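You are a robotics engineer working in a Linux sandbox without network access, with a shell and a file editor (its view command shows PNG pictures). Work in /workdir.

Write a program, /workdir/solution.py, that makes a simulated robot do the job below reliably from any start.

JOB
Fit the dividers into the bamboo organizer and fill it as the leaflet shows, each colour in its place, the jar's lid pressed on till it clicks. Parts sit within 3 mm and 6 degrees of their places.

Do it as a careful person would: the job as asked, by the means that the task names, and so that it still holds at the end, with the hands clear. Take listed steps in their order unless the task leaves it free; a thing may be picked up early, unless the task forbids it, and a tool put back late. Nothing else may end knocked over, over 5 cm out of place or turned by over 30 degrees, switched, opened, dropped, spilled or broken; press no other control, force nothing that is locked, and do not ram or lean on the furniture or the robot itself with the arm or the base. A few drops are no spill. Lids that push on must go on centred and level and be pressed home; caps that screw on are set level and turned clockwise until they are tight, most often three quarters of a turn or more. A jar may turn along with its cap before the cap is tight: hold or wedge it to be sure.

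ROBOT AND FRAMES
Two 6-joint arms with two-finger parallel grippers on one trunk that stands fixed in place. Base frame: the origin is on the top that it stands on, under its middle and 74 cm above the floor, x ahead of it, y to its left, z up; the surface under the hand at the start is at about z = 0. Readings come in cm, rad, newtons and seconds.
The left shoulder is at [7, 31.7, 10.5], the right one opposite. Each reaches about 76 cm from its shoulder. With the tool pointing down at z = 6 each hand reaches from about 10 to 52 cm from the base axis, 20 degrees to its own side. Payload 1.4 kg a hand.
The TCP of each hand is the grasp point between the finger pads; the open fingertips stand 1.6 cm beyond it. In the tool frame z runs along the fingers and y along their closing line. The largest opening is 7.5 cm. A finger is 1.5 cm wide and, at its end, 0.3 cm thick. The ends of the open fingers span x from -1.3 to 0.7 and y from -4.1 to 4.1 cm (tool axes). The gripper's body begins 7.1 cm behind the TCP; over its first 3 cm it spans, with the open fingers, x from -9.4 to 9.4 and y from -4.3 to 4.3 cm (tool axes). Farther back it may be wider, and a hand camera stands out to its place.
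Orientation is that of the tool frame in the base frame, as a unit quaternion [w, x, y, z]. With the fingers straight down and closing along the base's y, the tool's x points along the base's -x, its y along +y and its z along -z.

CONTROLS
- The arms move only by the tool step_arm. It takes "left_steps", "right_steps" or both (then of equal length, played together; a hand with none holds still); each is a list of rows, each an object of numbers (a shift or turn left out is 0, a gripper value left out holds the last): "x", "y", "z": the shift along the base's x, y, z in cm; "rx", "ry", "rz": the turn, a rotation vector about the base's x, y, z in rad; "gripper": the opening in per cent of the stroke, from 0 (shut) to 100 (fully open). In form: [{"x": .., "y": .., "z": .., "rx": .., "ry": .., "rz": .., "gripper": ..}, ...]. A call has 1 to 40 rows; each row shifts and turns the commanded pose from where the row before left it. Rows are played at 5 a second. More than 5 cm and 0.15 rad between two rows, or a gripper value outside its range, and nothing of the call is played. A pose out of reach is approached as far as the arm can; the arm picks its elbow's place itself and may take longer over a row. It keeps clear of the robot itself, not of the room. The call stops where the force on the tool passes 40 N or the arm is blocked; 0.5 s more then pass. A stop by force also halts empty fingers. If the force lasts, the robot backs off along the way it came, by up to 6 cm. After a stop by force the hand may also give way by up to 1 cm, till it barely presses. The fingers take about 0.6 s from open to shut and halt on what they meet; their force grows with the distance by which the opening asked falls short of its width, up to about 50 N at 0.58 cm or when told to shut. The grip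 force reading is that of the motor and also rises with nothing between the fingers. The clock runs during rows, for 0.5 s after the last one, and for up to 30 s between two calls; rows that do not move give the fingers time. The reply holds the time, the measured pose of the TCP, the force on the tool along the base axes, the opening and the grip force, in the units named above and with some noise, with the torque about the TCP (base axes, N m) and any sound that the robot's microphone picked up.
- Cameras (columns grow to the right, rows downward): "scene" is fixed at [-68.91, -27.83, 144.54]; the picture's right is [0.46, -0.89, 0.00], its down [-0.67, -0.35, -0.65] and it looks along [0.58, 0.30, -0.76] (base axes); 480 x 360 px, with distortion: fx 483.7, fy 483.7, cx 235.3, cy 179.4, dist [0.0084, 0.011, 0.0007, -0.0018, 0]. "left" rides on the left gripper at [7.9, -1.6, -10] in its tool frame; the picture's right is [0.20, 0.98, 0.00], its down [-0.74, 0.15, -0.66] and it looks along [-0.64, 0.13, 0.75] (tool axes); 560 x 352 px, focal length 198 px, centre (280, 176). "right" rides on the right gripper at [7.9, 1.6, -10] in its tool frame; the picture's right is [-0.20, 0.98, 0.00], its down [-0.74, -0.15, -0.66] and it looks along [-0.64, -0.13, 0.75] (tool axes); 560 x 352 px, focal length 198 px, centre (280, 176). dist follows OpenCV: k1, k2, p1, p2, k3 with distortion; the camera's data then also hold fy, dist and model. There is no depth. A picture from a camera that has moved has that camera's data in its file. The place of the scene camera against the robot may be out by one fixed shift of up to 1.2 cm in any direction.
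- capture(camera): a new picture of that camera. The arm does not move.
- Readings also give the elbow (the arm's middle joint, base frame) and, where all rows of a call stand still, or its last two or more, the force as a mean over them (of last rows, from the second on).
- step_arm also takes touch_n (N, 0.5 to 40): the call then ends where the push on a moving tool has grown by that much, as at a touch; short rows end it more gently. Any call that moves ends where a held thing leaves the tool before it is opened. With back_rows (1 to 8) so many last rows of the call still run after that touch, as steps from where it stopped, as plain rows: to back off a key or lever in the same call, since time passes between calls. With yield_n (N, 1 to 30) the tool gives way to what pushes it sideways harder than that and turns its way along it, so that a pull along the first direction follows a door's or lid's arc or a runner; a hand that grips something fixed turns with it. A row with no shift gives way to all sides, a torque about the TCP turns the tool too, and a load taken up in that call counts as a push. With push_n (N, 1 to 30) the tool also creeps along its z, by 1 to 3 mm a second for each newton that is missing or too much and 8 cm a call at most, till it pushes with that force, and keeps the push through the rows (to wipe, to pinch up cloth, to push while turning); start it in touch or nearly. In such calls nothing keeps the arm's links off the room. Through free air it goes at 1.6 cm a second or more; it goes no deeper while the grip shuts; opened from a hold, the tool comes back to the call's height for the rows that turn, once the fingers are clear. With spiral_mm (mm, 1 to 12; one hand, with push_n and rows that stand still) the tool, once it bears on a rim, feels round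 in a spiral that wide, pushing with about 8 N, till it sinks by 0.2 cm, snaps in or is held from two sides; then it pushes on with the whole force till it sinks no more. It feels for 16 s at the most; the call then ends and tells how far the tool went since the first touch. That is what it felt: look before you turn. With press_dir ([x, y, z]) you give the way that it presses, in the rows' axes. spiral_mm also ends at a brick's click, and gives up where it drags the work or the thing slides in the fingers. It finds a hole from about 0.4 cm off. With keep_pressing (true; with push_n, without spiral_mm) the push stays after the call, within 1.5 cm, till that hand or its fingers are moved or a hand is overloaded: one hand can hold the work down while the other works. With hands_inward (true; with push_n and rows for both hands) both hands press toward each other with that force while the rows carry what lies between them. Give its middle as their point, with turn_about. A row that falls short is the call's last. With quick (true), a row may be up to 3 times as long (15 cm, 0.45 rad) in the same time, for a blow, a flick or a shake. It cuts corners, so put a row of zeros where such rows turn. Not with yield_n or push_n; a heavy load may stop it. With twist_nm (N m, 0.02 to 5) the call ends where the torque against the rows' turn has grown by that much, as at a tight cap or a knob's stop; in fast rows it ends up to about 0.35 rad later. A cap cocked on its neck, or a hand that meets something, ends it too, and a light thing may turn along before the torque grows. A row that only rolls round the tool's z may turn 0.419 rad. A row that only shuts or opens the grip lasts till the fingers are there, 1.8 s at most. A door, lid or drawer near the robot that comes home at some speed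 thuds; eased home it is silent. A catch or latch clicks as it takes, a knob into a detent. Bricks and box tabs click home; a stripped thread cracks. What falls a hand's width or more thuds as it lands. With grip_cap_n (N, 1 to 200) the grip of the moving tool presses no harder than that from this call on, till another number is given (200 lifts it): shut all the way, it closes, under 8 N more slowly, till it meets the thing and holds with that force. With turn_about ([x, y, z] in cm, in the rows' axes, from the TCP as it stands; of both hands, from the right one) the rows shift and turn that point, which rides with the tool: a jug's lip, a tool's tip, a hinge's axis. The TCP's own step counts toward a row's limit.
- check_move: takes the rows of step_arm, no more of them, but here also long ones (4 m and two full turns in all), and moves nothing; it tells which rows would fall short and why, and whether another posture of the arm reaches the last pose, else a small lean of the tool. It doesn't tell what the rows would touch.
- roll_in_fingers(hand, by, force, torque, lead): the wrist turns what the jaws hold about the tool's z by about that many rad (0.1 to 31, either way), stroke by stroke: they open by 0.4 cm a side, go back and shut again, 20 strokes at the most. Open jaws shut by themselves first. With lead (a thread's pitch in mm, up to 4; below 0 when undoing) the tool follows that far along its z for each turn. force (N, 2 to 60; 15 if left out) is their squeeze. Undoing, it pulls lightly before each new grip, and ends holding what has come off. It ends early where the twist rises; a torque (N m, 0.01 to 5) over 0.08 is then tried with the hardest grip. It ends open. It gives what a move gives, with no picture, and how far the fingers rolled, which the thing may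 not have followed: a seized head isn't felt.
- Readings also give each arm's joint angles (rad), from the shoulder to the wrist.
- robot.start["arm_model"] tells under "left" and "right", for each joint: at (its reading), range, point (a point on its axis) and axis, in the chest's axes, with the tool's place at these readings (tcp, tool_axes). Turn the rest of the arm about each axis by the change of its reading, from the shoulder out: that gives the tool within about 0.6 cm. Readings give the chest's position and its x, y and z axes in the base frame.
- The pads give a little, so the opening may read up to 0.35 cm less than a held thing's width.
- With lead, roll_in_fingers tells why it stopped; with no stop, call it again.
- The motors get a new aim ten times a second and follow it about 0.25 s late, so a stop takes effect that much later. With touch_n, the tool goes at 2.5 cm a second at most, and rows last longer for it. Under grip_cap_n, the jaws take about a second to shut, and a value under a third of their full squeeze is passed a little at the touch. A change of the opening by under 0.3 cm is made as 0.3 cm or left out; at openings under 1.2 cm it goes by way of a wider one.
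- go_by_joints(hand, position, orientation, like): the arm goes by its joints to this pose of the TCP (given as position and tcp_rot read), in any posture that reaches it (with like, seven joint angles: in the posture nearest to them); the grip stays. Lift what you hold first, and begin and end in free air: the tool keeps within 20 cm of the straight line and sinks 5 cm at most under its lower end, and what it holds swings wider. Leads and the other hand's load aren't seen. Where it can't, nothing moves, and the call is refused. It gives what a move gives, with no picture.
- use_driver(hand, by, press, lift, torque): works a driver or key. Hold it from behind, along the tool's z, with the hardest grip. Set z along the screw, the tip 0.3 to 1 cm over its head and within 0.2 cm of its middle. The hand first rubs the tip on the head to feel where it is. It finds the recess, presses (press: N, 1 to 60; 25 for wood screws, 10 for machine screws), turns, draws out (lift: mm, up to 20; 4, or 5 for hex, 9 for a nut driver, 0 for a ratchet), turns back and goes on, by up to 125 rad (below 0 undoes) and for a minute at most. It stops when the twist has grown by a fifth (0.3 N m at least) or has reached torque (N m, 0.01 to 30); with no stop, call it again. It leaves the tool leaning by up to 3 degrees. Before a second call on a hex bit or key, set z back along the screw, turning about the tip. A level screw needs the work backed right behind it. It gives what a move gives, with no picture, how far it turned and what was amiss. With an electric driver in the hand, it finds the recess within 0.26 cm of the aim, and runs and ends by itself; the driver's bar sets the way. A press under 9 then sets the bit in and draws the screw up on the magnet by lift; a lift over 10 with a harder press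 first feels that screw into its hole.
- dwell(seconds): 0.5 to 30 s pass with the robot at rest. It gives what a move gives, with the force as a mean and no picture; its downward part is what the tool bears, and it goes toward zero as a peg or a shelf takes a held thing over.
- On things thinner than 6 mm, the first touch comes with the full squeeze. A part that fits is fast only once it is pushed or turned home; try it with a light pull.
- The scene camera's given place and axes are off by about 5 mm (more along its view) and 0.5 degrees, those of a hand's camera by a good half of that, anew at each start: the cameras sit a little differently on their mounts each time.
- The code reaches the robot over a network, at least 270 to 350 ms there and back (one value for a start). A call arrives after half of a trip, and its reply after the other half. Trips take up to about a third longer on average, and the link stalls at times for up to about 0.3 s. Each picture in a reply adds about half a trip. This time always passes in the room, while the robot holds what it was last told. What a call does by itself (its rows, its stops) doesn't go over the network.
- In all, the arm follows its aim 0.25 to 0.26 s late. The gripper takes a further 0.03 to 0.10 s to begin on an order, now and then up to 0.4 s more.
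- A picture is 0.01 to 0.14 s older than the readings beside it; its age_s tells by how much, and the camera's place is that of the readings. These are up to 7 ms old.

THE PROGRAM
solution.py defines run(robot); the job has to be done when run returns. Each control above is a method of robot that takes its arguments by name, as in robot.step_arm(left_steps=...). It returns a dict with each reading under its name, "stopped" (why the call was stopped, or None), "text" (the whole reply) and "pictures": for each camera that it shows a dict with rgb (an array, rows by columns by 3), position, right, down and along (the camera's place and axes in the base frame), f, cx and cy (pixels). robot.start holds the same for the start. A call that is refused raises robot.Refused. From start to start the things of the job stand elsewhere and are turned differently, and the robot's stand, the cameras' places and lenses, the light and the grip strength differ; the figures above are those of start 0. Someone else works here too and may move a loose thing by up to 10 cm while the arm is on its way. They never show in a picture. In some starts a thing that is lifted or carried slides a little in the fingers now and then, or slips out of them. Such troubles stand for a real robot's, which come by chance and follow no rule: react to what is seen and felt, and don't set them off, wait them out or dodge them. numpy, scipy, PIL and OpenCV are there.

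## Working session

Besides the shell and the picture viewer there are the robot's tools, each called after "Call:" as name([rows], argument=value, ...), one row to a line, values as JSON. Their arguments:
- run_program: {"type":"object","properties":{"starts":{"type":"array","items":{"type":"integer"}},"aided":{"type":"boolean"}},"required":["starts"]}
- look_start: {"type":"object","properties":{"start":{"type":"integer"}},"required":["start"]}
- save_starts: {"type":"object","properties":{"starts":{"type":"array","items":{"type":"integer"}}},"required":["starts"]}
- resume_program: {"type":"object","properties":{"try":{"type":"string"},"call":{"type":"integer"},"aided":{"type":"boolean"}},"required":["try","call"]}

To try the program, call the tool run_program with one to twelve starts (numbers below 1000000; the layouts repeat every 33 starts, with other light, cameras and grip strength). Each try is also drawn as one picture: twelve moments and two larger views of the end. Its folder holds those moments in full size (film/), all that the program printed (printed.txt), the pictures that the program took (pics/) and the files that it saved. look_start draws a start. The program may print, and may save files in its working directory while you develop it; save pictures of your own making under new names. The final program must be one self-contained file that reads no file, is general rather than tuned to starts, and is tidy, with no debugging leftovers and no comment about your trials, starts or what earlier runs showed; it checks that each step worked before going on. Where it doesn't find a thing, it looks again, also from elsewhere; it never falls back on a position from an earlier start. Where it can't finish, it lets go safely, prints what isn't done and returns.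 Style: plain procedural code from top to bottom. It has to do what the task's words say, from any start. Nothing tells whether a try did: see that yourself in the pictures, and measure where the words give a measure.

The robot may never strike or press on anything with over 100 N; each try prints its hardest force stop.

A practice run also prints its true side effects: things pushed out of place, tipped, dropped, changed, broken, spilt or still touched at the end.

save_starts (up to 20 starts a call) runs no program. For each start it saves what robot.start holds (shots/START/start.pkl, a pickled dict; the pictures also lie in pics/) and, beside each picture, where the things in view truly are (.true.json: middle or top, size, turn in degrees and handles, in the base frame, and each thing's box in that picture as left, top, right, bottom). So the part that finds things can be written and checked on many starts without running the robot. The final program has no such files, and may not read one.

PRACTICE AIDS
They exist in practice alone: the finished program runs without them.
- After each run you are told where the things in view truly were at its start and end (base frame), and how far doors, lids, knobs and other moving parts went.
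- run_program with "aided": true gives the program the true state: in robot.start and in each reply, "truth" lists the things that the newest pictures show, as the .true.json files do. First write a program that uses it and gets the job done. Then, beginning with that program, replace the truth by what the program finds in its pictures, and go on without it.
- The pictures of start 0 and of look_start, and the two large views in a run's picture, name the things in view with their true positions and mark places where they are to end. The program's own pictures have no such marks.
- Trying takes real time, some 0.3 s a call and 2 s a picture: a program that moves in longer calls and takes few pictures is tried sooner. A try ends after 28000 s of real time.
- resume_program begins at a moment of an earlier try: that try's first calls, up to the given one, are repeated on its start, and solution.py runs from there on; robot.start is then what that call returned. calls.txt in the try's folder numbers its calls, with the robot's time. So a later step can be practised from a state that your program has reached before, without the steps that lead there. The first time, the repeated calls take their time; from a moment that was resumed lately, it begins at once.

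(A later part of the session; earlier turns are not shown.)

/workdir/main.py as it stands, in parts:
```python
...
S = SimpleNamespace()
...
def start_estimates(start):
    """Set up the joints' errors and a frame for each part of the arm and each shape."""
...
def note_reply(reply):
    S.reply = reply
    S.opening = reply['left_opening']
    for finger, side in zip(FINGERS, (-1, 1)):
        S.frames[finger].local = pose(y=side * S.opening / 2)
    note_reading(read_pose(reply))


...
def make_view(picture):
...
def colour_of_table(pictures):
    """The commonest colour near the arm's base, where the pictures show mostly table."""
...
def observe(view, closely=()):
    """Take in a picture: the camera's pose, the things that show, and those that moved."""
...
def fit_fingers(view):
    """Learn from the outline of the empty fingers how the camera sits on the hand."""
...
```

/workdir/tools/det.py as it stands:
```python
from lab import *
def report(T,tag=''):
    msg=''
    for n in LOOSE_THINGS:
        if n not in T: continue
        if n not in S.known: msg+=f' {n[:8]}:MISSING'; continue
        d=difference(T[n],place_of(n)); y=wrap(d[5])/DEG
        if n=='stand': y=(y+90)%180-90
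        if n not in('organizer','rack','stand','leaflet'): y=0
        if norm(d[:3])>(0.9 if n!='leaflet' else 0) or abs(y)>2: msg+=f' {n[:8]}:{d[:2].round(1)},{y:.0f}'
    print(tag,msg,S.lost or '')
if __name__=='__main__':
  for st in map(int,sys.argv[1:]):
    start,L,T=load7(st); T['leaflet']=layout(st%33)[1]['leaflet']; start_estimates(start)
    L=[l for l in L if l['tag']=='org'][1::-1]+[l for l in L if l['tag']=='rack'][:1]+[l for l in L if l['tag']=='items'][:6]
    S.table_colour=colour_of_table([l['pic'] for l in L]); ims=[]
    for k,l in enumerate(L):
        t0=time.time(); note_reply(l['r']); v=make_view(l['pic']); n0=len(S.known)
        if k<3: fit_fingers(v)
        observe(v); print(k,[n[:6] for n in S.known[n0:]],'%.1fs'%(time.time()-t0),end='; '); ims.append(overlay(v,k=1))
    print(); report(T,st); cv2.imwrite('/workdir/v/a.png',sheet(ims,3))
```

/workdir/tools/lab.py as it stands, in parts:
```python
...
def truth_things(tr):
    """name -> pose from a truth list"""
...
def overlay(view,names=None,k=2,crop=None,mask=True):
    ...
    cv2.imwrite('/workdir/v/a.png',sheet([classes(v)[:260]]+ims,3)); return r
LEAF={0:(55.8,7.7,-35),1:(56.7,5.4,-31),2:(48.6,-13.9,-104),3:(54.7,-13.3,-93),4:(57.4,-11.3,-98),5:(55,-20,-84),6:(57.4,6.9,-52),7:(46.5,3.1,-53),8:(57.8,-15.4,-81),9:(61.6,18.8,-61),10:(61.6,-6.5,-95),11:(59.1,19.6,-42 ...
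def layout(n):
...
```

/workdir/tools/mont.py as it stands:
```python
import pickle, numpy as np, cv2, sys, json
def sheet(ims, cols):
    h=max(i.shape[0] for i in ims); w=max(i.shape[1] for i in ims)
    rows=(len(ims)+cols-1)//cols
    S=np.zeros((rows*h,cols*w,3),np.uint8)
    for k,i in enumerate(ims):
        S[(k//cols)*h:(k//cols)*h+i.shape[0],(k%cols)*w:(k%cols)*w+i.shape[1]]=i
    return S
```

Call:
run_program(starts=[3,7,10,12,14,17,22,23,29,32], aided=true)

```text
start 3: the program ran to its end; ended at 32 s after 18 calls; force stops 0; side effects: none; picture: runs/010_start3/film.png
truly, at the start (base frame, cm): bamboo organizer middle [49.1, 4.0, 2.3], turned 175.0 degrees; long divider middle [75.1, 8.8, 2.5], turned 158.0 degrees; long divider middle [76.4, 12.0, 2.5], turned 158.0 degrees; cross divider middle [77.6, 15.1, 2.5], turned 158.0 degrees; cross divider middle [78.9, 18.3, 2.5], turned 158.0 degrees; short divider middle [80.1, 21.4, 2.5], turned 158.0 degrees; red nail polish middle [38.7, 20.6, 4.0], turned 166.0 degrees; teal nail polish middle [29.8, 13.6, 4.0], turned 172.0 degrees; yellow nail polish middle [20.6, 14.2, 4.0], turned 153.0 degrees; blue nail polish middle [19.0, 8.7, 4.0], turned -179.0 degrees; lipstick stand middle [29.7, -2.5, 2.7], turned 160.0 degrees; pink lipstick middle [34.0, 4.3, 3.6], turned 173.0 degrees; orange lipstick middle [26.5, 8.8, 3.6], turned -178.0 degrees; purple lipstick middle [20.5, 1.8, 3.6], turned -179.0 degrees; cotton swab jar middle [14.3, 2.3, 3.5], turned -169.0 degrees; jar lid middle [22.4, -13.1, 0.7], turned -179.0 degrees
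truly, at the end (base frame, cm): bamboo organizer middle [49.1, 4.0, 2.3], turned 175.0 degrees; long divider middle [75.1, 8.8, 2.5], turned 158.0 degrees; long divider middle [76.4, 12.0, 2.5], turned 158.0 degrees; cross divider middle [77.6, 15.1, 2.5], turned 158.0 degrees; cross divider middle [78.9, 18.3, 2.5], turned 158.0 degrees; short divider middle [80.1, 21.4, 2.5], turned 158.0 degrees; red nail polish middle [38.7, 20.6, 4.0], turned 166.0 degrees; teal nail polish middle [29.8, 13.6, 4.0], turned 172.0 degrees; yellow nail polish middle [20.6, 14.2, 4.0], turned 153.0 degrees; blue nail polish middle [19.0, 8.7, 4.0], turned -179.0 degrees; lipstick stand middle [29.7, -2.5, 2.7], turned 160.0 degrees; pink lipstick middle [34.0, 4.3, 3.6], turned 173.0 degrees; orange lipstick middle [26.5, 8.8, 3.6], turned -178.0 degrees; purple lipstick middle [20.5, 1.8, 3.6], turned -179.0 degrees; cotton swab jar middle [14.3, 2.3, 3.5], turned -169.0 degrees; jar lid middle [22.4, -13.1, 0.7], turned -179.0 degrees
27 25 [-0.11 -0.01 -0.04 -0.    0.    0.  ] 4.5
27 -10 [ 0.08  0.01 -0.01 -0.   -0.   -0.  ] 7.8
27 -45 [-0.02  0.    0.02  0.    0.   -0.  ] 11.0
22 -80 [ 0.08 -0.15 -0.05 -0.   -0.    0.  ] 14.5
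23 -50 [-0.02  0.02  0.03 -0.   -0.    0.  ] 17.5
23 -20 [-0.1   0.05  0.06  0.    0.    0.  ] 20.6
23 10 [ 0.02 -0.04 -0.01  0.    0.    0.  ] 23.6
16 -25 [ 0.07 -0.05  0.01 -0.   -0.   -0.  ] 27.5
16 -70 [ 0.02  0.02 -0.07  0.    0.   -0.  ] 31.5

start 7: the program ran to its end; ended at 32 s after 18 calls; force stops 0; side effects: none; picture: runs/010_start7/film.png
truly, at the start (base frame, cm): bamboo organizer middle [37.3, 25.1, 2.3], turned -144.0 degrees; long divider middle [59.5, 42.5, 2.5], turned -140.0 degrees; long divider middle [57.3, 45.1, 2.5], turned -140.0 degrees; cross divider middle [55.1, 47.7, 2.5], turned -140.0 degrees; cross divider middle [52.9, 50.3, 2.5], turned -140.0 degrees; short divider middle [50.7, 52.9, 2.5], turned -140.0 degrees; red nail polish middle [19.3, 20.3, 4.0], turned -110.0 degrees; teal nail polish middle [19.9, 11.9, 4.0], turned -154.0 degrees; yellow nail polish middle [15.1, 6.4, 4.0], turned -155.0 degrees; blue nail polish middle [11.7, -7.1, 4.0], turned -107.0 degrees; lipstick stand middle [34.2, 1.2, 2.7], turned -138.0 degrees; pink lipstick middle [30.1, 10.7, 3.6], turned -143.0 degrees; orange lipstick middle [16.1, 15.1, 3.6], turned -140.0 degrees; purple lipstick middle [19.0, 1.4, 3.6], turned -113.0 degrees; cotton swab jar middle [26.6, 3.3, 3.5], turned -127.0 degrees; jar lid middle [23.5, -7.0, 0.7], turned -116.0 degrees
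truly, at the end (base frame, cm): bamboo organizer middle [37.3, 25.1, 2.3], turned -144.0 degrees; long divider middle [59.5, 42.5, 2.5], turned -140.0 degrees; long divider middle [57.3, 45.1, 2.5], turned -140.0 degrees; cross divider middle [55.1, 47.7, 2.5], turned -140.0 degrees; cross divider middle [52.9, 50.3, 2.5], turned -140.0 degrees; short divider middle [50.7, 52.9, 2.5], turned -140.0 degrees; red nail polish middle [19.3, 20.3, 4.0], turned -110.0 degrees; teal nail polish middle [19.9, 11.9, 4.0], turned -154.0 degrees; yellow nail polish middle [15.1, 6.4, 4.0], turned -155.0 degrees; blue nail polish middle [11.7, -7.1, 4.0], turned -107.0 degrees; lipstick stand middle [34.2, 1.2, 2.7], turned -138.0 degrees; pink lipstick middle [30.1, 10.7, 3.6], turned -143.0 degrees; orange lipstick middle [16.1, 15.1, 3.6], turned -140.0 degrees; purple lipstick middle [19.0, 1.4, 3.6], turned -113.0 degrees; cotton swab jar middle [26.6, 3.3, 3.5], turned -127.0 degrees; jar lid middle [23.5, -7.0, 0.7], turned -116.0 degrees
27 25 [-0.1   0.05 -0.03 -0.    0.   -0.01] 3.9
27 -10 [ 0.02  0.08  0.1  -0.    0.    0.  ] 7.2
27 -45 [ 0.05 -0.04 -0.01 -0.    0.    0.  ] 10.6
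22 -80 [ 0.03 -0.11  0.01 -0.    0.    0.  ] 14.1
23 -50 [-0.16 -0.02 -0.03  0.   -0.   -0.01] 17.3
23 -20 [ 0.05 -0.01 -0.06  0.    0.   -0.  ] 20.4
23 10 [ 0.06 -0.02 -0.05  0.    0.   -0.  ] 23.6
16 -25 [ 0.02 -0.03 -0.04 -0.   -0.    0.  ] 27.5
16 -70 [ 0.03  0.   -0.04 -0.   -0.    0.  ] 31.5

start 10: the program ran to its end; ended at 32 s after 18 calls; force stops 0; side effects: none; picture: runs/010_start10/film.png
truly, at the start (base frame, cm): bamboo organizer middle [51.9, 3.7, 2.3], turned 174.0 degrees; long divider middle [76.3, 6.9, 2.5], turned 180.0 degrees; long divider middle [76.4, 10.3, 2.5], turned 180.0 degrees; cross divider middle [76.4, 13.7, 2.5], turned 180.0 degrees; cross divider middle [76.4, 17.1, 2.5], turned 180.0 degrees; short divider middle [76.5, 20.5, 2.5], turned 180.0 degrees; red nail polish middle [32.8, 17.7, 4.0], turned -166.0 degrees; teal nail polish middle [29.5, 9.0, 4.0], turned 156.0 degrees; lipstick stand middle [31.0, -1.1, 2.7], turned -172.0 degrees; pink lipstick middle [33.1, -7.1, 3.6], turned -174.0 degrees; orange lipstick middle [35.5, 11.4, 3.6], turned -170.0 degrees; purple lipstick middle [24.2, 11.5, 3.6], turned -160.0 degrees; cotton swab jar middle [16.3, 3.3, 3.5], turned 168.0 degrees; jar lid middle [21.2, -11.0, 0.7], turned -147.0 degrees; leaflet middle [60.9, -16.1, 13.3], turned 174.0 degrees; divider rack middle [76.4, 13.7, 0.9], turned 180.0 degrees
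truly, at the end (base frame, cm): bamboo organizer middle [51.9, 3.7, 2.3], turned 174.0 degrees; long divider middle [76.3, 6.9, 2.5], turned 180.0 degrees; long divider middle [76.4, 10.3, 2.5], turned 180.0 degrees; cross divider middle [76.4, 13.7, 2.5], turned 180.0 degrees; cross divider middle [76.4, 17.1, 2.5], turned 180.0 degrees; short divider middle [76.5, 20.5, 2.5], turned 180.0 degrees; red nail polish middle [32.8, 17.7, 4.0], turned -166.0 degrees; teal nail polish middle [29.5, 9.0, 4.0], turned 156.0 degrees; yellow nail polish middle [19.8, 21.0, 4.0], turned -173.0 degrees; blue nail polish middle [27.6, 24.3, 4.0], turned 153.0 degrees; lipstick stand middle [31.0, -1.1, 2.7], turned -172.0 degrees; pink lipstick middle [33.1, -7.1, 3.6], turned -174.0 degrees; orange lipstick middle [35.5, 11.4, 3.6], turned -170.0 degrees; purple lipstick middle [24.2, 11.5, 3.6], turned -160.0 degrees; cotton swab jar middle [16.3, 3.3, 3.5], turned 168.0 degrees; jar lid middle [21.2, -11.0, 0.7], turned -147.0 degrees
27 25 [ 0.09 -0.   -0.06 -0.    0.   -0.  ] 4.3
27 -10 [-0.06 -0.04 -0.04  0.   -0.    0.  ] 7.7
27 -45 [ 0.03  0.05 -0.17  0.   -0.    0.  ] 11.0
22 -80 [-0.12 -0.11  0.05 -0.01 -0.   -0.  ] 14.5
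23 -50 [-0.08  0.13  0.01  0.    0.   -0.  ] 17.6
23 -20 [ 0.   -0.02 -0.08  0.    0.   -0.  ] 20.8
23 10 [ 0.01 -0.02 -0.04  0.   -0.   -0.01] 23.8
16 -25 [ 0.04 -0.03  0.06 -0.   -0.    0.01] 27.8
16 -70 [-0.06  0.08  0.1  -0.    0.    0.  ] 31.7

start 12: the program ran to its end; ended at 34 s after 18 calls; force stops 0; side effects: none; picture: runs/010_start12/film.png
truly, at the start (base frame, cm): bamboo organizer middle [39.3, 27.3, 2.3], turned -138.0 degrees; long divider middle [64.0, 40.9, 2.5], turned -138.0 degrees; long divider middle [61.7, 43.4, 2.5], turned -138.0 degrees; cross divider middle [59.4, 45.9, 2.5], turned -138.0 degrees; cross divider middle [57.1, 48.4, 2.5], turned -138.0 degrees; short divider middle [54.8, 50.9, 2.5], turned -138.0 degrees; red nail polish middle [18.4, 24.7, 4.0], turned -110.0 degrees; teal nail polish middle [23.1, 19.6, 4.0], turned -131.0 degrees; yellow nail polish middle [13.0, 22.1, 4.0], turned -137.0 degrees; blue nail polish middle [11.4, 4.0, 4.0], turned -100.0 degrees; lipstick stand middle [29.0, 4.1, 2.7], turned -137.0 degrees; pink lipstick middle [28.1, 14.1, 3.6], turned -138.0 degrees; orange lipstick middle [20.0, 12.2, 3.6], turned -123.0 degrees; purple lipstick middle [21.3, 5.4, 3.6], turned -148.0 degrees; cotton swab jar middle [17.5, -1.6, 3.5], turned -132.0 degrees; jar lid middle [24.5, -10.1, 0.7], turned -142.0 degrees
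truly, at the end (base frame, cm): bamboo organizer middle [39.3, 27.3, 2.3], turned -138.0 degrees; long divider middle [64.0, 40.9, 2.5], turned -138.0 degrees; long divider middle [61.7, 43.4, 2.5], turned -138.0 degrees; cross divider middle [59.4, 45.9, 2.5], turned -138.0 degrees; cross divider middle [57.1, 48.4, 2.5], turned -138.0 degrees; short divider middle [54.8, 50.9, 2.5], turned -138.0 degrees; red nail polish middle [18.4, 24.7, 4.0], turned -110.0 degrees; teal nail polish middle [23.1, 19.6, 4.0], turned -131.0 degrees; yellow nail polish middle [13.0, 22.1, 4.0], turned -137.0 degrees; blue nail polish middle [11.4, 4.0, 4.0], turned -100.0 degrees; lipstick stand middle [29.0, 4.1, 2.7], turned -137.0 degrees; pink lipstick middle [28.1, 14.1, 3.6], turned -138.0 degrees; orange lipstick middle [20.0, 12.2, 3.6], turned -123.0 degrees; purple lipstick middle [21.3, 5.4, 3.6], turned -148.0 degrees; cotton swab jar middle [17.5, -1.6, 3.5], turned -132.0 degrees; jar lid middle [24.5, -10.1, 0.7], turned -142.0 degrees
27 25 [-0.04 -0.02 -0.04  0.    0.   -0.  ] 3.9
27 -10 [ 0.03  0.01  0.02 -0.    0.    0.  ] 7.5
27 -45 [-0.   -0.02  0.02 -0.    0.    0.  ] 10.9
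22 -80 [ 0.09 -0.05 -0.06  0.   -0.    0.  ] 14.6
23 -50 [-0.04 -0.04 -0.03  0.   -0.    0.  ] 17.8
23 -20 [-0.04 -0.02 -0.03 -0.   -0.    0.  ] 21.3
23 10 [ 0.01 -0.02 -0.    0.   -0.   -0.  ] 24.7
16 -25 [ 0.07 -0.01  0.02 -0.   -0.   -0.  ] 28.8
16 -70 [-0.02  0.06 -0.03  0.    0.   -0.  ] 32.9

start 14: the program ran to its end; ended at 32 s after 18 calls; force stops 0; side effects: none; picture: runs/010_start14/film.png
truly, at the start (base frame, cm): bamboo organizer middle [45.8, 4.0, 2.3], turned 175.0 degrees; long divider middle [76.9, -2.7, 2.5], turned -164.0 degrees; long divider middle [76.0, 0.5, 2.5], turned -164.0 degrees; cross divider middle [75.1, 3.8, 2.5], turned -164.0 degrees; cross divider middle [74.1, 7.1, 2.5], turned -164.0 degrees; red nail polish middle [32.1, 26.5, 4.0], turned -171.0 degrees; teal nail polish middle [30.4, 16.9, 4.0], turned 179.0 degrees; lipstick stand middle [25.7, -0.6, 2.7], turned -172.0 degrees; pink lipstick middle [41.6, 18.1, 3.6], turned 172.0 degrees; orange lipstick middle [36.1, 20.0, 3.6], turned 159.0 degrees; purple lipstick middle [23.6, 13.1, 3.6], turned -142.0 degrees; cotton swab jar middle [9.8, 8.9, 3.5], turned -176.0 degrees; jar lid middle [17.3, 9.9, 0.7], turned 168.0 degrees; leaflet middle [43.5, -19.8, 13.3], turned 173.0 degrees; cactus middle [-11.0, -32.5, 8.1], turned -180.0 degrees
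truly, at the end (base frame, cm): bamboo organizer middle [45.8, 4.0, 2.3], turned 175.0 degrees; long divider middle [76.9, -2.7, 2.5], turned -164.0 degrees; long divider middle [76.0, 0.5, 2.5], turned -164.0 degrees; cross divider middle [75.1, 3.8, 2.5], turned -164.0 degrees; cross divider middle [74.1, 7.1, 2.5], turned -164.0 degrees; short divider middle [73.2, 10.4, 2.5], turned -164.0 degrees; red nail polish middle [32.1, 26.5, 4.0], turned -171.0 degrees; teal nail polish middle [30.4, 16.9, 4.0], turned 179.0 degrees; yellow nail polish middle [21.6, 19.3, 4.0], turned 179.0 degrees; blue nail polish middle [15.5, 18.0, 4.0], turned -168.0 degrees; lipstick stand middle [25.7, -0.6, 2.7], turned -172.0 degrees; pink lipstick middle [41.6, 18.1, 3.6], turned 172.0 degrees; orange lipstick middle [36.1, 20.0, 3.6], turned 159.0 degrees; purple lipstick middle [23.6, 13.1, 3.6], turned -142.0 degrees; cotton swab jar middle [9.8, 8.9, 3.5], turned -176.0 degrees; jar lid middle [17.3, 9.9, 0.7], turned 168.0 degrees
27 25 [-0.04 -0.03 -0.03  0.    0.   -0.  ] 4.3
27 -10 [ 0.08  0.13  0.03 -0.   -0.    0.  ] 7.7
27 -45 [ 0.03 -0.01 -0.04  0.    0.    0.  ] 11.0
22 -80 [-0.02 -0.06 -0.   -0.01 -0.    0.  ] 14.5
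23 -50 [-0.    0.03  0.06  0.   -0.   -0.  ] 17.7
23 -20 [ 0.   -0.03  0.02  0.   -0.   -0.  ] 20.8
23 10 [-0.01  0.   -0.02  0.   -0.   -0.  ] 23.9
16 -25 [ 0.1  -0.05  0.08 -0.   -0.    0.  ] 27.8
16 -70 [ 0.03 -0.05  0.01 -0.    0.    0.  ] 31.7

start 17: the program ran to its end; ended at 32 s after 18 calls; force stops 0; side effects: none; picture: runs/010_start17/film.png
truly, at the start (base frame, cm): bamboo organizer middle [40.0, 23.8, 2.3], turned -120.0 degrees; long divider middle [64.8, 40.6, 2.5], turned -142.0 degrees; long divider middle [62.7, 43.3, 2.5], turned -142.0 degrees; cross divider middle [60.6, 46.0, 2.5], turned -142.0 degrees; cross divider middle [58.5, 48.7, 2.5], turned -142.0 degrees; short divider middle [56.5, 51.4, 2.5], turned -142.0 degrees; red nail polish middle [20.3, 25.3, 4.0], turned -114.0 degrees; teal nail polish middle [13.5, 20.5, 4.0], turned -151.0 degrees; yellow nail polish middle [15.2, 10.1, 4.0], turned -161.0 degrees; blue nail polish middle [1.3, 8.9, 4.0], turned -123.0 degrees; lipstick stand middle [29.6, 5.1, 2.7], turned -120.0 degrees; pink lipstick middle [25.6, 13.3, 3.6], turned -142.0 degrees; orange lipstick middle [19.4, 13.2, 3.6], turned -114.0 degrees; purple lipstick middle [23.4, 8.8, 3.6], turned -136.0 degrees; cotton swab jar middle [16.4, 0.4, 3.5], turned -132.0 degrees; jar lid middle [29.8, -9.3, 0.7], turned -152.0 degrees
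truly, at the end (base frame, cm): bamboo organizer middle [40.0, 23.8, 2.3], turned -120.0 degrees; long divider middle [64.8, 40.6, 2.5], turned -142.0 degrees; long divider middle [62.7, 43.3, 2.5], turned -142.0 degrees; cross divider middle [60.6, 46.0, 2.5], turned -142.0 degrees; cross divider middle [58.5, 48.7, 2.5], turned -142.0 degrees; short divider middle [56.5, 51.4, 2.5], turned -142.0 degrees; red nail polish middle [20.3, 25.3, 4.0], turned -114.0 degrees; teal nail polish middle [13.5, 20.5, 4.0], turned -151.0 degrees; yellow nail polish middle [15.2, 10.1, 4.0], turned -161.0 degrees; blue nail polish middle [1.3, 8.9, 4.0], turned -123.0 degrees; lipstick stand middle [29.6, 5.1, 2.7], turned -120.0 degrees; pink lipstick middle [25.6, 13.3, 3.6], turned -142.0 degrees; orange lipstick middle [19.4, 13.2, 3.6], turned -114.0 degrees; purple lipstick middle [23.4, 8.8, 3.6], turned -136.0 degrees; cotton swab jar middle [16.4, 0.4, 3.5], turned -132.0 degrees; jar lid middle [29.8, -9.3, 0.7], turned -152.0 degrees
27 25 [-0.07 -0.03 -0.06 -0.    0.   -0.  ] 3.9
27 -10 [ 0.03 -0.11 -0.04 -0.   -0.   -0.  ] 7.2
27 -45 [-0.    0.08 -0.05 -0.    0.   -0.  ] 10.5
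22 -80 [ 0.15 -0.05  0.05 -0.01 -0.    0.  ] 13.9
23 -50 [-0.04 -0.04 -0.11  0.   -0.    0.  ] 17.0
23 -20 [-0.06  0.1  -0.01  0.   -0.    0.  ] 20.1
23 10 [0.01 0.02 0.01 0.   0.   0.  ] 23.2
16 -25 [ 0.08 -0.02  0.14 -0.   -0.   -0.  ] 27.1
16 -70 [-0.04  0.05  0.04  0.    0.   -0.  ] 31.0

start 22: the program ran to its end; ended at 33 s after 18 calls; force stops 0; side effects: none; picture: runs/010_start22/film.png
truly, at the start (base frame, cm): bamboo organizer middle [51.3, 7.0, 2.3], turned 171.0 degrees; long divider middle [78.4, 3.9, 2.5], turned -166.0 degrees; long divider middle [77.6, 7.2, 2.5], turned -166.0 degrees; cross divider middle [76.8, 10.5, 2.5], turned -166.0 degrees; cross divider middle [76.0, 13.8, 2.5], turned -166.0 degrees; short divider middle [75.2, 17.1, 2.5], turned -166.0 degrees; red nail polish middle [38.0, 22.7, 4.0], turned -173.0 degrees; teal nail polish middle [29.6, 19.4, 4.0], turned -163.0 degrees; yellow nail polish middle [19.4, 19.1, 4.0], turned -156.0 degrees; blue nail polish middle [12.3, 17.1, 4.0], turned 169.0 degrees; lipstick stand middle [31.0, -2.4, 2.7], turned -160.0 degrees; pink lipstick middle [47.2, -7.8, 3.6], turned -144.0 degrees; orange lipstick middle [27.9, 12.9, 3.6], turned -167.0 degrees; purple lipstick middle [19.0, 10.4, 3.6], turned -145.0 degrees; cotton swab jar middle [14.5, 3.3, 3.5], turned 177.0 degrees; jar lid middle [17.1, -14.4, 0.7], turned 178.0 degrees
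truly, at the end (base frame, cm): bamboo organizer middle [51.3, 7.0, 2.3], turned 171.0 degrees; long divider middle [78.4, 3.9, 2.5], turned -166.0 degrees; long divider middle [77.6, 7.2, 2.5], turned -166.0 degrees; cross divider middle [76.8, 10.5, 2.5], turned -166.0 degrees; cross divider middle [76.0, 13.8, 2.5], turned -166.0 degrees; short divider middle [75.2, 17.1, 2.5], turned -166.0 degrees; red nail polish middle [38.0, 22.7, 4.0], turned -173.0 degrees; teal nail polish middle [29.6, 19.4, 4.0], turned -163.0 degrees; yellow nail polish middle [19.4, 19.1, 4.0], turned -156.0 degrees; blue nail polish middle [12.3, 17.1, 4.0], turned 169.0 degrees; lipstick stand middle [31.0, -2.4, 2.7], turned -160.0 degrees; pink lipstick middle [47.2, -7.8, 3.6], turned -144.0 degrees; orange lipstick middle [27.9, 12.9, 3.6], turned -167.0 degrees; purple lipstick middle [19.0, 10.4, 3.6], turned -145.0 degrees; cotton swab jar middle [14.5, 3.3, 3.5], turned 177.0 degrees; jar lid middle [17.1, -14.4, 0.7], turned 178.0 degrees
27 25 [-0.01 -0.   -0.06 -0.    0.    0.  ] 4.5
27 -10 [-0.01 -0.09 -0.01  0.   -0.   -0.  ] 8.0
27 -45 [-0.02  0.03 -0.08  0.    0.   -0.  ] 11.4
22 -80 [ 0.07  0.01  0.08 -0.   -0.    0.  ] 14.9
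23 -50 [-0.05  0.01  0.02 -0.   -0.    0.  ] 18.1
23 -20 [-0.02 -0.01 -0.01  0.   -0.    0.  ] 21.3
23 10 [ 0.01  0.    0.06  0.   -0.   -0.  ] 24.4
16 -25 [ 0.08 -0.05  0.06 -0.   -0.    0.  ] 28.4
16 -70 [-0.    0.07 -0.02 -0.    0.   -0.  ] 32.4

start 23: the program ran to its end; ended at 31 s after 18 calls; force stops 0; side effects: none; picture: runs/010_start23/film.png
truly, at the start (base frame, cm): bamboo organizer middle [37.8, 25.4, 2.3], turned -150.0 degrees; long divider middle [56.8, 40.5, 2.5], turned -158.0 degrees; long divider middle [55.5, 43.7, 2.5], turned -158.0 degrees; cross divider middle [54.2, 46.8, 2.5], turned -158.0 degrees; cross divider middle [52.9, 49.9, 2.5], turned -158.0 degrees; short divider middle [51.6, 53.1, 2.5], turned -158.0 degrees; red nail polish middle [17.4, 21.9, 4.0], turned -112.0 degrees; teal nail polish middle [23.0, 16.1, 4.0], turned -160.0 degrees; yellow nail polish middle [12.1, 24.5, 4.0], turned -130.0 degrees; blue nail polish middle [10.2, 4.0, 4.0], turned -135.0 degrees; lipstick stand middle [30.6, 3.2, 2.7], turned -104.0 degrees; pink lipstick middle [44.4, 11.2, 3.6], turned -118.0 degrees; orange lipstick middle [21.1, 10.0, 3.6], turned -155.0 degrees; purple lipstick middle [13.8, 8.3, 3.6], turned -146.0 degrees; cotton swab jar middle [14.6, -4.3, 3.5], turned -146.0 degrees; jar lid middle [27.6, -12.0, 0.7], turned -149.0 degrees
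truly, at the end (base frame, cm): bamboo organizer middle [37.8, 25.4, 2.3], turned -150.0 degrees; long divider middle [56.8, 40.5, 2.5], turned -158.0 degrees; long divider middle [55.5, 43.7, 2.5], turned -158.0 degrees; cross divider middle [54.2, 46.8, 2.5], turned -158.0 degrees; cross divider middle [52.9, 49.9, 2.5], turned -158.0 degrees; short divider middle [51.6, 53.1, 2.5], turned -158.0 degrees; red nail polish middle [17.4, 21.9, 4.0], turned -112.0 degrees; teal nail polish middle [23.0, 16.1, 4.0], turned -160.0 degrees; yellow nail polish middle [12.1, 24.5, 4.0], turned -130.0 degrees; blue nail polish middle [10.2, 4.0, 4.0], turned -135.0 degrees; lipstick stand middle [30.6, 3.2, 2.7], turned -104.0 degrees; pink lipstick middle [44.4, 11.2, 3.6], turned -118.0 degrees; orange lipstick middle [21.1, 10.0, 3.6], turned -155.0 degrees; purple lipstick middle [13.8, 8.3, 3.6], turned -146.0 degrees; cotton swab jar middle [14.6, -4.3, 3.5], turned -146.0 degrees; jar lid middle [27.6, -12.0, 0.7], turned -149.0 degrees
27 25 [-0.14 -0.04 -0.08 -0.    0.01 -0.  ] 3.9
27 -10 [-0.01 -0.04  0.1  -0.   -0.   -0.  ] 7.1
27 -45 [-0.08  0.04 -0.12 -0.    0.   -0.  ] 10.3
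22 -80 [ 0.15  0.    0.08 -0.   -0.    0.  ] 13.8
23 -50 [ 0.03  0.07 -0.01  0.   -0.    0.  ] 16.8
23 -20 [-0.01 -0.04 -0.04 -0.   -0.    0.  ] 19.8
23 10 [-0.01  0.04 -0.11  0.    0.    0.  ] 22.9
16 -25 [ 0.06  0.02  0.01 -0.   -0.   -0.  ] 26.7
16 -70 [-0.02  0.05  0.03  0.    0.   -0.  ] 30.6

start 29: the program ran to its end; ended at 33 s after 18 calls; force stops 0; side effects: none; picture: runs/010_start29/film.png
truly, at the start (base frame, cm): bamboo organizer middle [37.7, 24.5, 2.3], turned -127.0 degrees; long divider middle [57.4, 43.4, 2.5], turned -112.0 degrees; long divider middle [54.2, 44.7, 2.5], turned -112.0 degrees; cross divider middle [51.1, 45.9, 2.5], turned -112.0 degrees; cross divider middle [47.9, 47.2, 2.5], turned -112.0 degrees; short divider middle [44.8, 48.5, 2.5], turned -112.0 degrees; red nail polish middle [20.4, 18.5, 4.0], turned -151.0 degrees; teal nail polish middle [14.0, 20.2, 4.0], turned -125.0 degrees; yellow nail polish middle [6.7, 12.8, 4.0], turned -159.0 degrees; blue nail polish middle [10.5, 4.6, 4.0], turned -148.0 degrees; lipstick stand middle [28.2, 4.6, 2.7], turned -128.0 degrees; pink lipstick middle [27.5, 11.3, 3.6], turned -135.0 degrees; orange lipstick middle [22.6, 13.8, 3.6], turned -119.0 degrees; purple lipstick middle [37.6, 5.8, 3.6], turned -158.0 degrees; cotton swab jar middle [32.0, -2.5, 3.5], turned -133.0 degrees; jar lid middle [30.0, -11.8, 0.7], turned -161.0 degrees
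truly, at the end (base frame, cm): bamboo organizer middle [37.7, 24.5, 2.3], turned -127.0 degrees; long divider middle [57.4, 43.4, 2.5], turned -112.0 degrees; long divider middle [54.2, 44.7, 2.5], turned -112.0 degrees; cross divider middle [51.1, 45.9, 2.5], turned -112.0 degrees; cross divider middle [47.9, 47.2, 2.5], turned -112.0 degrees; short divider middle [44.8, 48.5, 2.5], turned -112.0 degrees; red nail polish middle [20.4, 18.5, 4.0], turned -151.0 degrees; teal nail polish middle [14.0, 20.2, 4.0], turned -125.0 degrees; yellow nail polish middle [6.7, 12.8, 4.0], turned -159.0 degrees; blue nail polish middle [10.5, 4.6, 4.0], turned -148.0 degrees; lipstick stand middle [28.2, 4.6, 2.7], turned -128.0 degrees; pink lipstick middle [27.5, 11.3, 3.6], turned -135.0 degrees; orange lipstick middle [22.6, 13.8, 3.6], turned -119.0 degrees; purple lipstick middle [37.6, 5.8, 3.6], turned -158.0 degrees; cotton swab jar middle [32.0, -2.5, 3.5], turned -133.0 degrees; jar lid middle [30.0, -11.8, 0.7], turned -161.0 degrees
27 25 [-0.08  0.05  0.04  0.    0.   -0.  ] 3.9
27 -10 [ 0.05  0.03 -0.01 -0.    0.   -0.  ] 7.3
27 -45 [ 0.01  0.    0.   -0.   -0.   -0.  ] 10.8
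22 -80 [ 0.03 -0.06  0.03 -0.01 -0.   -0.  ] 14.5
23 -50 [-0.04 -0.05  0.03 -0.   -0.    0.  ] 17.7
23 -20 [ 0.01 -0.04 -0.    0.    0.    0.  ] 20.9
23 10 [-0.   -0.03  0.03  0.    0.    0.  ] 24.1
16 -25 [ 0.04  0.01 -0.04  0.    0.    0.  ] 28.2
16 -70 [-0.02  0.03 -0.    0.    0.   -0.  ] 32.2

start 32: the program ran to its end; ended at 33 s after 18 calls; force stops 0; side effects: none; picture: runs/010_start32/film.png
truly, at the start (base frame, cm): bamboo organizer middle [39.5, 23.1, 2.3], turned -129.0 degrees; long divider middle [66.8, 38.0, 2.5], turned -103.0 degrees; long divider middle [63.5, 38.8, 2.5], turned -103.0 degrees; cross divider middle [60.1, 39.6, 2.5], turned -103.0 degrees; cross divider middle [56.8, 40.4, 2.5], turned -103.0 degrees; short divider middle [53.5, 41.2, 2.5], turned -103.0 degrees; red nail polish middle [22.8, 27.8, 4.0], turned -108.0 degrees; teal nail polish middle [17.3, 19.9, 4.0], turned -163.0 degrees; yellow nail polish middle [8.7, 14.9, 4.0], turned -148.0 degrees; blue nail polish middle [3.8, 9.0, 4.0], turned -142.0 degrees; lipstick stand middle [36.9, 1.1, 2.7], turned -124.0 degrees; pink lipstick middle [22.8, 14.1, 3.6], turned -105.0 degrees; orange lipstick middle [28.0, 7.6, 3.6], turned -141.0 degrees; purple lipstick middle [14.7, 7.5, 3.6], turned -145.0 degrees; cotton swab jar middle [13.4, -4.7, 3.5], turned -155.0 degrees; jar lid middle [19.7, 1.8, 0.7], turned -135.0 degrees
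truly, at the end (base frame, cm): bamboo organizer middle [39.5, 23.1, 2.3], turned -129.0 degrees; long divider middle [66.8, 38.0, 2.5], turned -103.0 degrees; long divider middle [63.5, 38.8, 2.5], turned -103.0 degrees; cross divider middle [60.1, 39.6, 2.5], turned -103.0 degrees; cross divider middle [56.8, 40.4, 2.5], turned -103.0 degrees; short divider middle [53.5, 41.2, 2.5], turned -103.0 degrees; red nail polish middle [22.8, 27.8, 4.0], turned -108.0 degrees; teal nail polish middle [17.3, 19.9, 4.0], turned -163.0 degrees; yellow nail polish middle [8.7, 14.9, 4.0], turned -148.0 degrees; blue nail polish middle [3.8, 9.0, 4.0], turned -142.0 degrees; lipstick stand middle [36.9, 1.1, 2.7], turned -124.0 degrees; pink lipstick middle [22.8, 14.1, 3.6], turned -105.0 degrees; purple lipstick middle [14.7, 7.5, 3.6], turned -145.0 degrees; cotton swab jar middle [13.4, -4.7, 3.5], turned -155.0 degrees; jar lid middle [19.7, 1.8, 0.7], turned -135.0 degrees; cactus middle [29.3, -44.9, 8.1], turned -135.0 degrees
27 25 [-0.06 -0.05 -0.04 -0.    0.   -0.01] 3.9
27 -10 [-0.02  0.05  0.   -0.   -0.   -0.  ] 7.3
27 -45 [ 0.05  0.    0.08 -0.   -0.   -0.  ] 10.7
22 -80 [-0.04 -0.11  0.04 -0.   -0.   -0.  ] 14.3
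23 -50 [ 0.01  0.01 -0.06  0.   -0.    0.  ] 17.5
23 -20 [-0.04 -0.08 -0.    0.   -0.   -0.  ] 20.7
23 10 [ 0.03  0.1  -0.01 -0.   -0.    0.  ] 23.9
16 -25 [ 0.13  0.   -0.05 -0.   -0.    0.  ] 27.9
16 -70 [ 0.03 -0.   -0.01 -0.    0.    0.  ] 31.9
```

```bash
cd /workdir; export OMP_NUM_THREADS=1 OPENBLAS_NUM_THREADS=1
sed -i 's/14:(47.3,-12.3,-98)/14:(44.7,-10.2,-97)/' tools/lab.py
python3 - <<'EOF'
p='/workdir/tools/det.py'; s=open(p).read()
s=s[:s.index("if __name__")]+'''def load10(st):
    start,L=pickle.load(open(f'/workdir/runs/010_start{st}/log.pkl','rb')); T=layout(st%33)[1]
    for l in L:
        for k,v in truth_things(l['truth']).items(): T.setdefault(k,v)
    return start,L,T
if __name__=='__main__':
  for st in map(int,sys.argv[1:]):
    start,L,T=load10(st); start_estimates(start); S.held=None
    L=[L[k] for k in (5,6,1,0,2,4,3,7,8)]
    S.table_colour=colour_of_table([l['pic'] for l in L]); ims=[]; msg=''
    for k,l in enumerate(L):
        note_reply(l['r']); v=make_view(l['pic']); n0=len(S.known)
        if k<3: fit_fingers(v)
        observe(v); msg+=f' {k}:'+','.join(n[:3] for n in S.known[n0:] if 'div' not in n); ims.append(overlay(v,k=1))
    print(msg); report(T,st); cv2.imwrite('/workdir/v/a.png',sheet(ims,3))
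'''
open(p,'w').write(s)
EOF
cd tools; python3 det.py 3 7 10 12 14 > /tmp/a.txt & python3 det.py 17 22 23 29 32; wait; cat /tmp/a.txt; python3 det.py 12 >/dev/null
```

```text
 0:org,lea,sta,pin,ora,pur 1:rac 2: 3: 4:jar 5:yel 6:blu 7:lid,red,tea 8:
17  leaflet:[-2.9 -2. ],1 
 0:org,sta,red,tea,ora,pur 1:rac 2:pin 3: 4:lea 5:jar,lid,yel 6: 7:blu 8:
22  organize:[ 0.7 -1.1],-178 leaflet:[  8.8 -21.4],90 stand:[ 1.  -1.7],2 jar:[ 0.7 -2.2],0 lid:[ 1.2 -2.2],0 red poli:[ 0.3 -1.4],0 teal pol:[ 0.4 -1.6],0 yellow p:[ 0.3 -1.9],0 blue pol:[ 0.3 -2.2],0 pink lip:[ 1.2 -1.3],0 orange l:[ 0.5 -1.8],0 purple l:[ 0.5 -2.1],0 
 0:org,lea,sta,tea,pin,ora 1: 2:rac 3: 4:jar,lid 5:blu,pur 6: 7:red 8:yel
23  organize:[-0.8  2. ],1 leaflet:[ 10.  -13.7],94 rack:[-1.5  2.5],2 stand:[-0.2  1.7],1 jar:[0.  1.1],0 lid:[0.2 1.7],0 red poli:[-0.7  1.4],0 teal pol:[-0.5  1.5],0 yellow p:[-0.8  1.2],0 blue pol:[-0.2  1. ],0 pink lip:[-0.1  2.1],0 orange l:[-0.3  1.4],0 purple l:[-0.3  1.1],0 
 0:org,lea,rac,sta,jar,lid,red,pin,ora,pur 1: 2: 3: 4: 5:blu 6:yel 7:tea 8:
29  organize:[ 0.3 -0.7],177 leaflet:[ 0.3 -2.2],-4 rack:[ 1.3 -1.4],-3 stand:[-0.7 -0.3],-3 jar:[-1.1 -0.4],0 lid:[-1.6 -0.3],0 purple l:[-0.6 -0.8],0 
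 0:org,lea,rac,sta,lid,red,pin,ora 1: 2: 3: 4:jar 5:pur 6:blu 7:tea 8:
32  organize:[0.6 0.4],4 leaflet:[0.5 1. ],3 rack:[-0.6  1.7],3 stand:[2.1 0.3],4 jar:[ 2.3 -1.4],0 lid:[ 1.9 -0.9],0 teal pol:[ 0.8 -1. ],0 yellow p:MISSING blue pol:[ 1.4 -2. ],0 pink lip:[ 1.2 -0.7],0 orange l:[ 1.6 -0.4],0 purple l:[ 1.6 -1.3],0 
 0:red,tea,yel,blu,pin,ora,pur 1:org,rac 2:lea 3: 4:jar 5: 6:lid 7: 8:
3  organize:[ 0.5 -0.1],-179 leaflet:[-26.5  64.8],-176 rack:[0.6 3.7],-78 stand:MISSING pink lip:[ 0.7 -0.6],0 {'rack'}
 0:org,lea,rac,jar,tea,pin,pur 1: 2: 3: 4:blu 5:red,yel,ora 6: 7:lid 8:
7  leaflet:[  7.2 -13. ],-2 stand:MISSING 
 0:org,sta,red,tea,blu,pin,pur 1:ora 2: 3:rac 4:jar,lid 5:yel 6: 7: 8:
10  organize:[ 2.8 -1.9],-179 leaflet:MISSING rack:[ 2.6 -0.7],1 stand:[ 2.7 -2.3],1 jar:[ 2.3 -2.6],0 lid:[ 2.8 -2.6],0 red poli:[ 2.1 -2. ],0 teal pol:[ 2.2 -2.1],0 yellow p:[ 1.9 -2.3],0 blue pol:[ 1.8 -2. ],0 pink lip:[ 2.8 -2.4],0 orange l:[ 2.3 -2. ],0 purple l:[ 2.2 -2.3],0 
 0:org,lea,tea,pin,ora,pur 1:rac 2: 3:sta 4:jar 5:blu 6: 7:lid,red 8:yel
12  organize:[0.  0.4],-180 leaflet:[ 16.8 -11.7],-89 
 0:org,red,ora,pur 1:pin 2:lea,tea 3: 4: 5:lid,blu 6:jar,yel 7: 8:
14  organize:[ 2.5 -1.4],-0 leaflet:[-0.1  4.4],13 rack:MISSING stand:MISSING jar:[ 1.5 -0.7],0 lid:[ 1.8 -0.8],0 red poli:[ 2.2 -0.8],0 teal pol:[ 2.4 -1. ],0 yellow p:[ 1.7 -0.8],0 blue pol:[ 1.7 -0.8],0 pink lip:[ 3.5 -1.1],0 orange l:[ 2.7 -1. ],0 purple l:[ 1.8 -1. ],0 
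```

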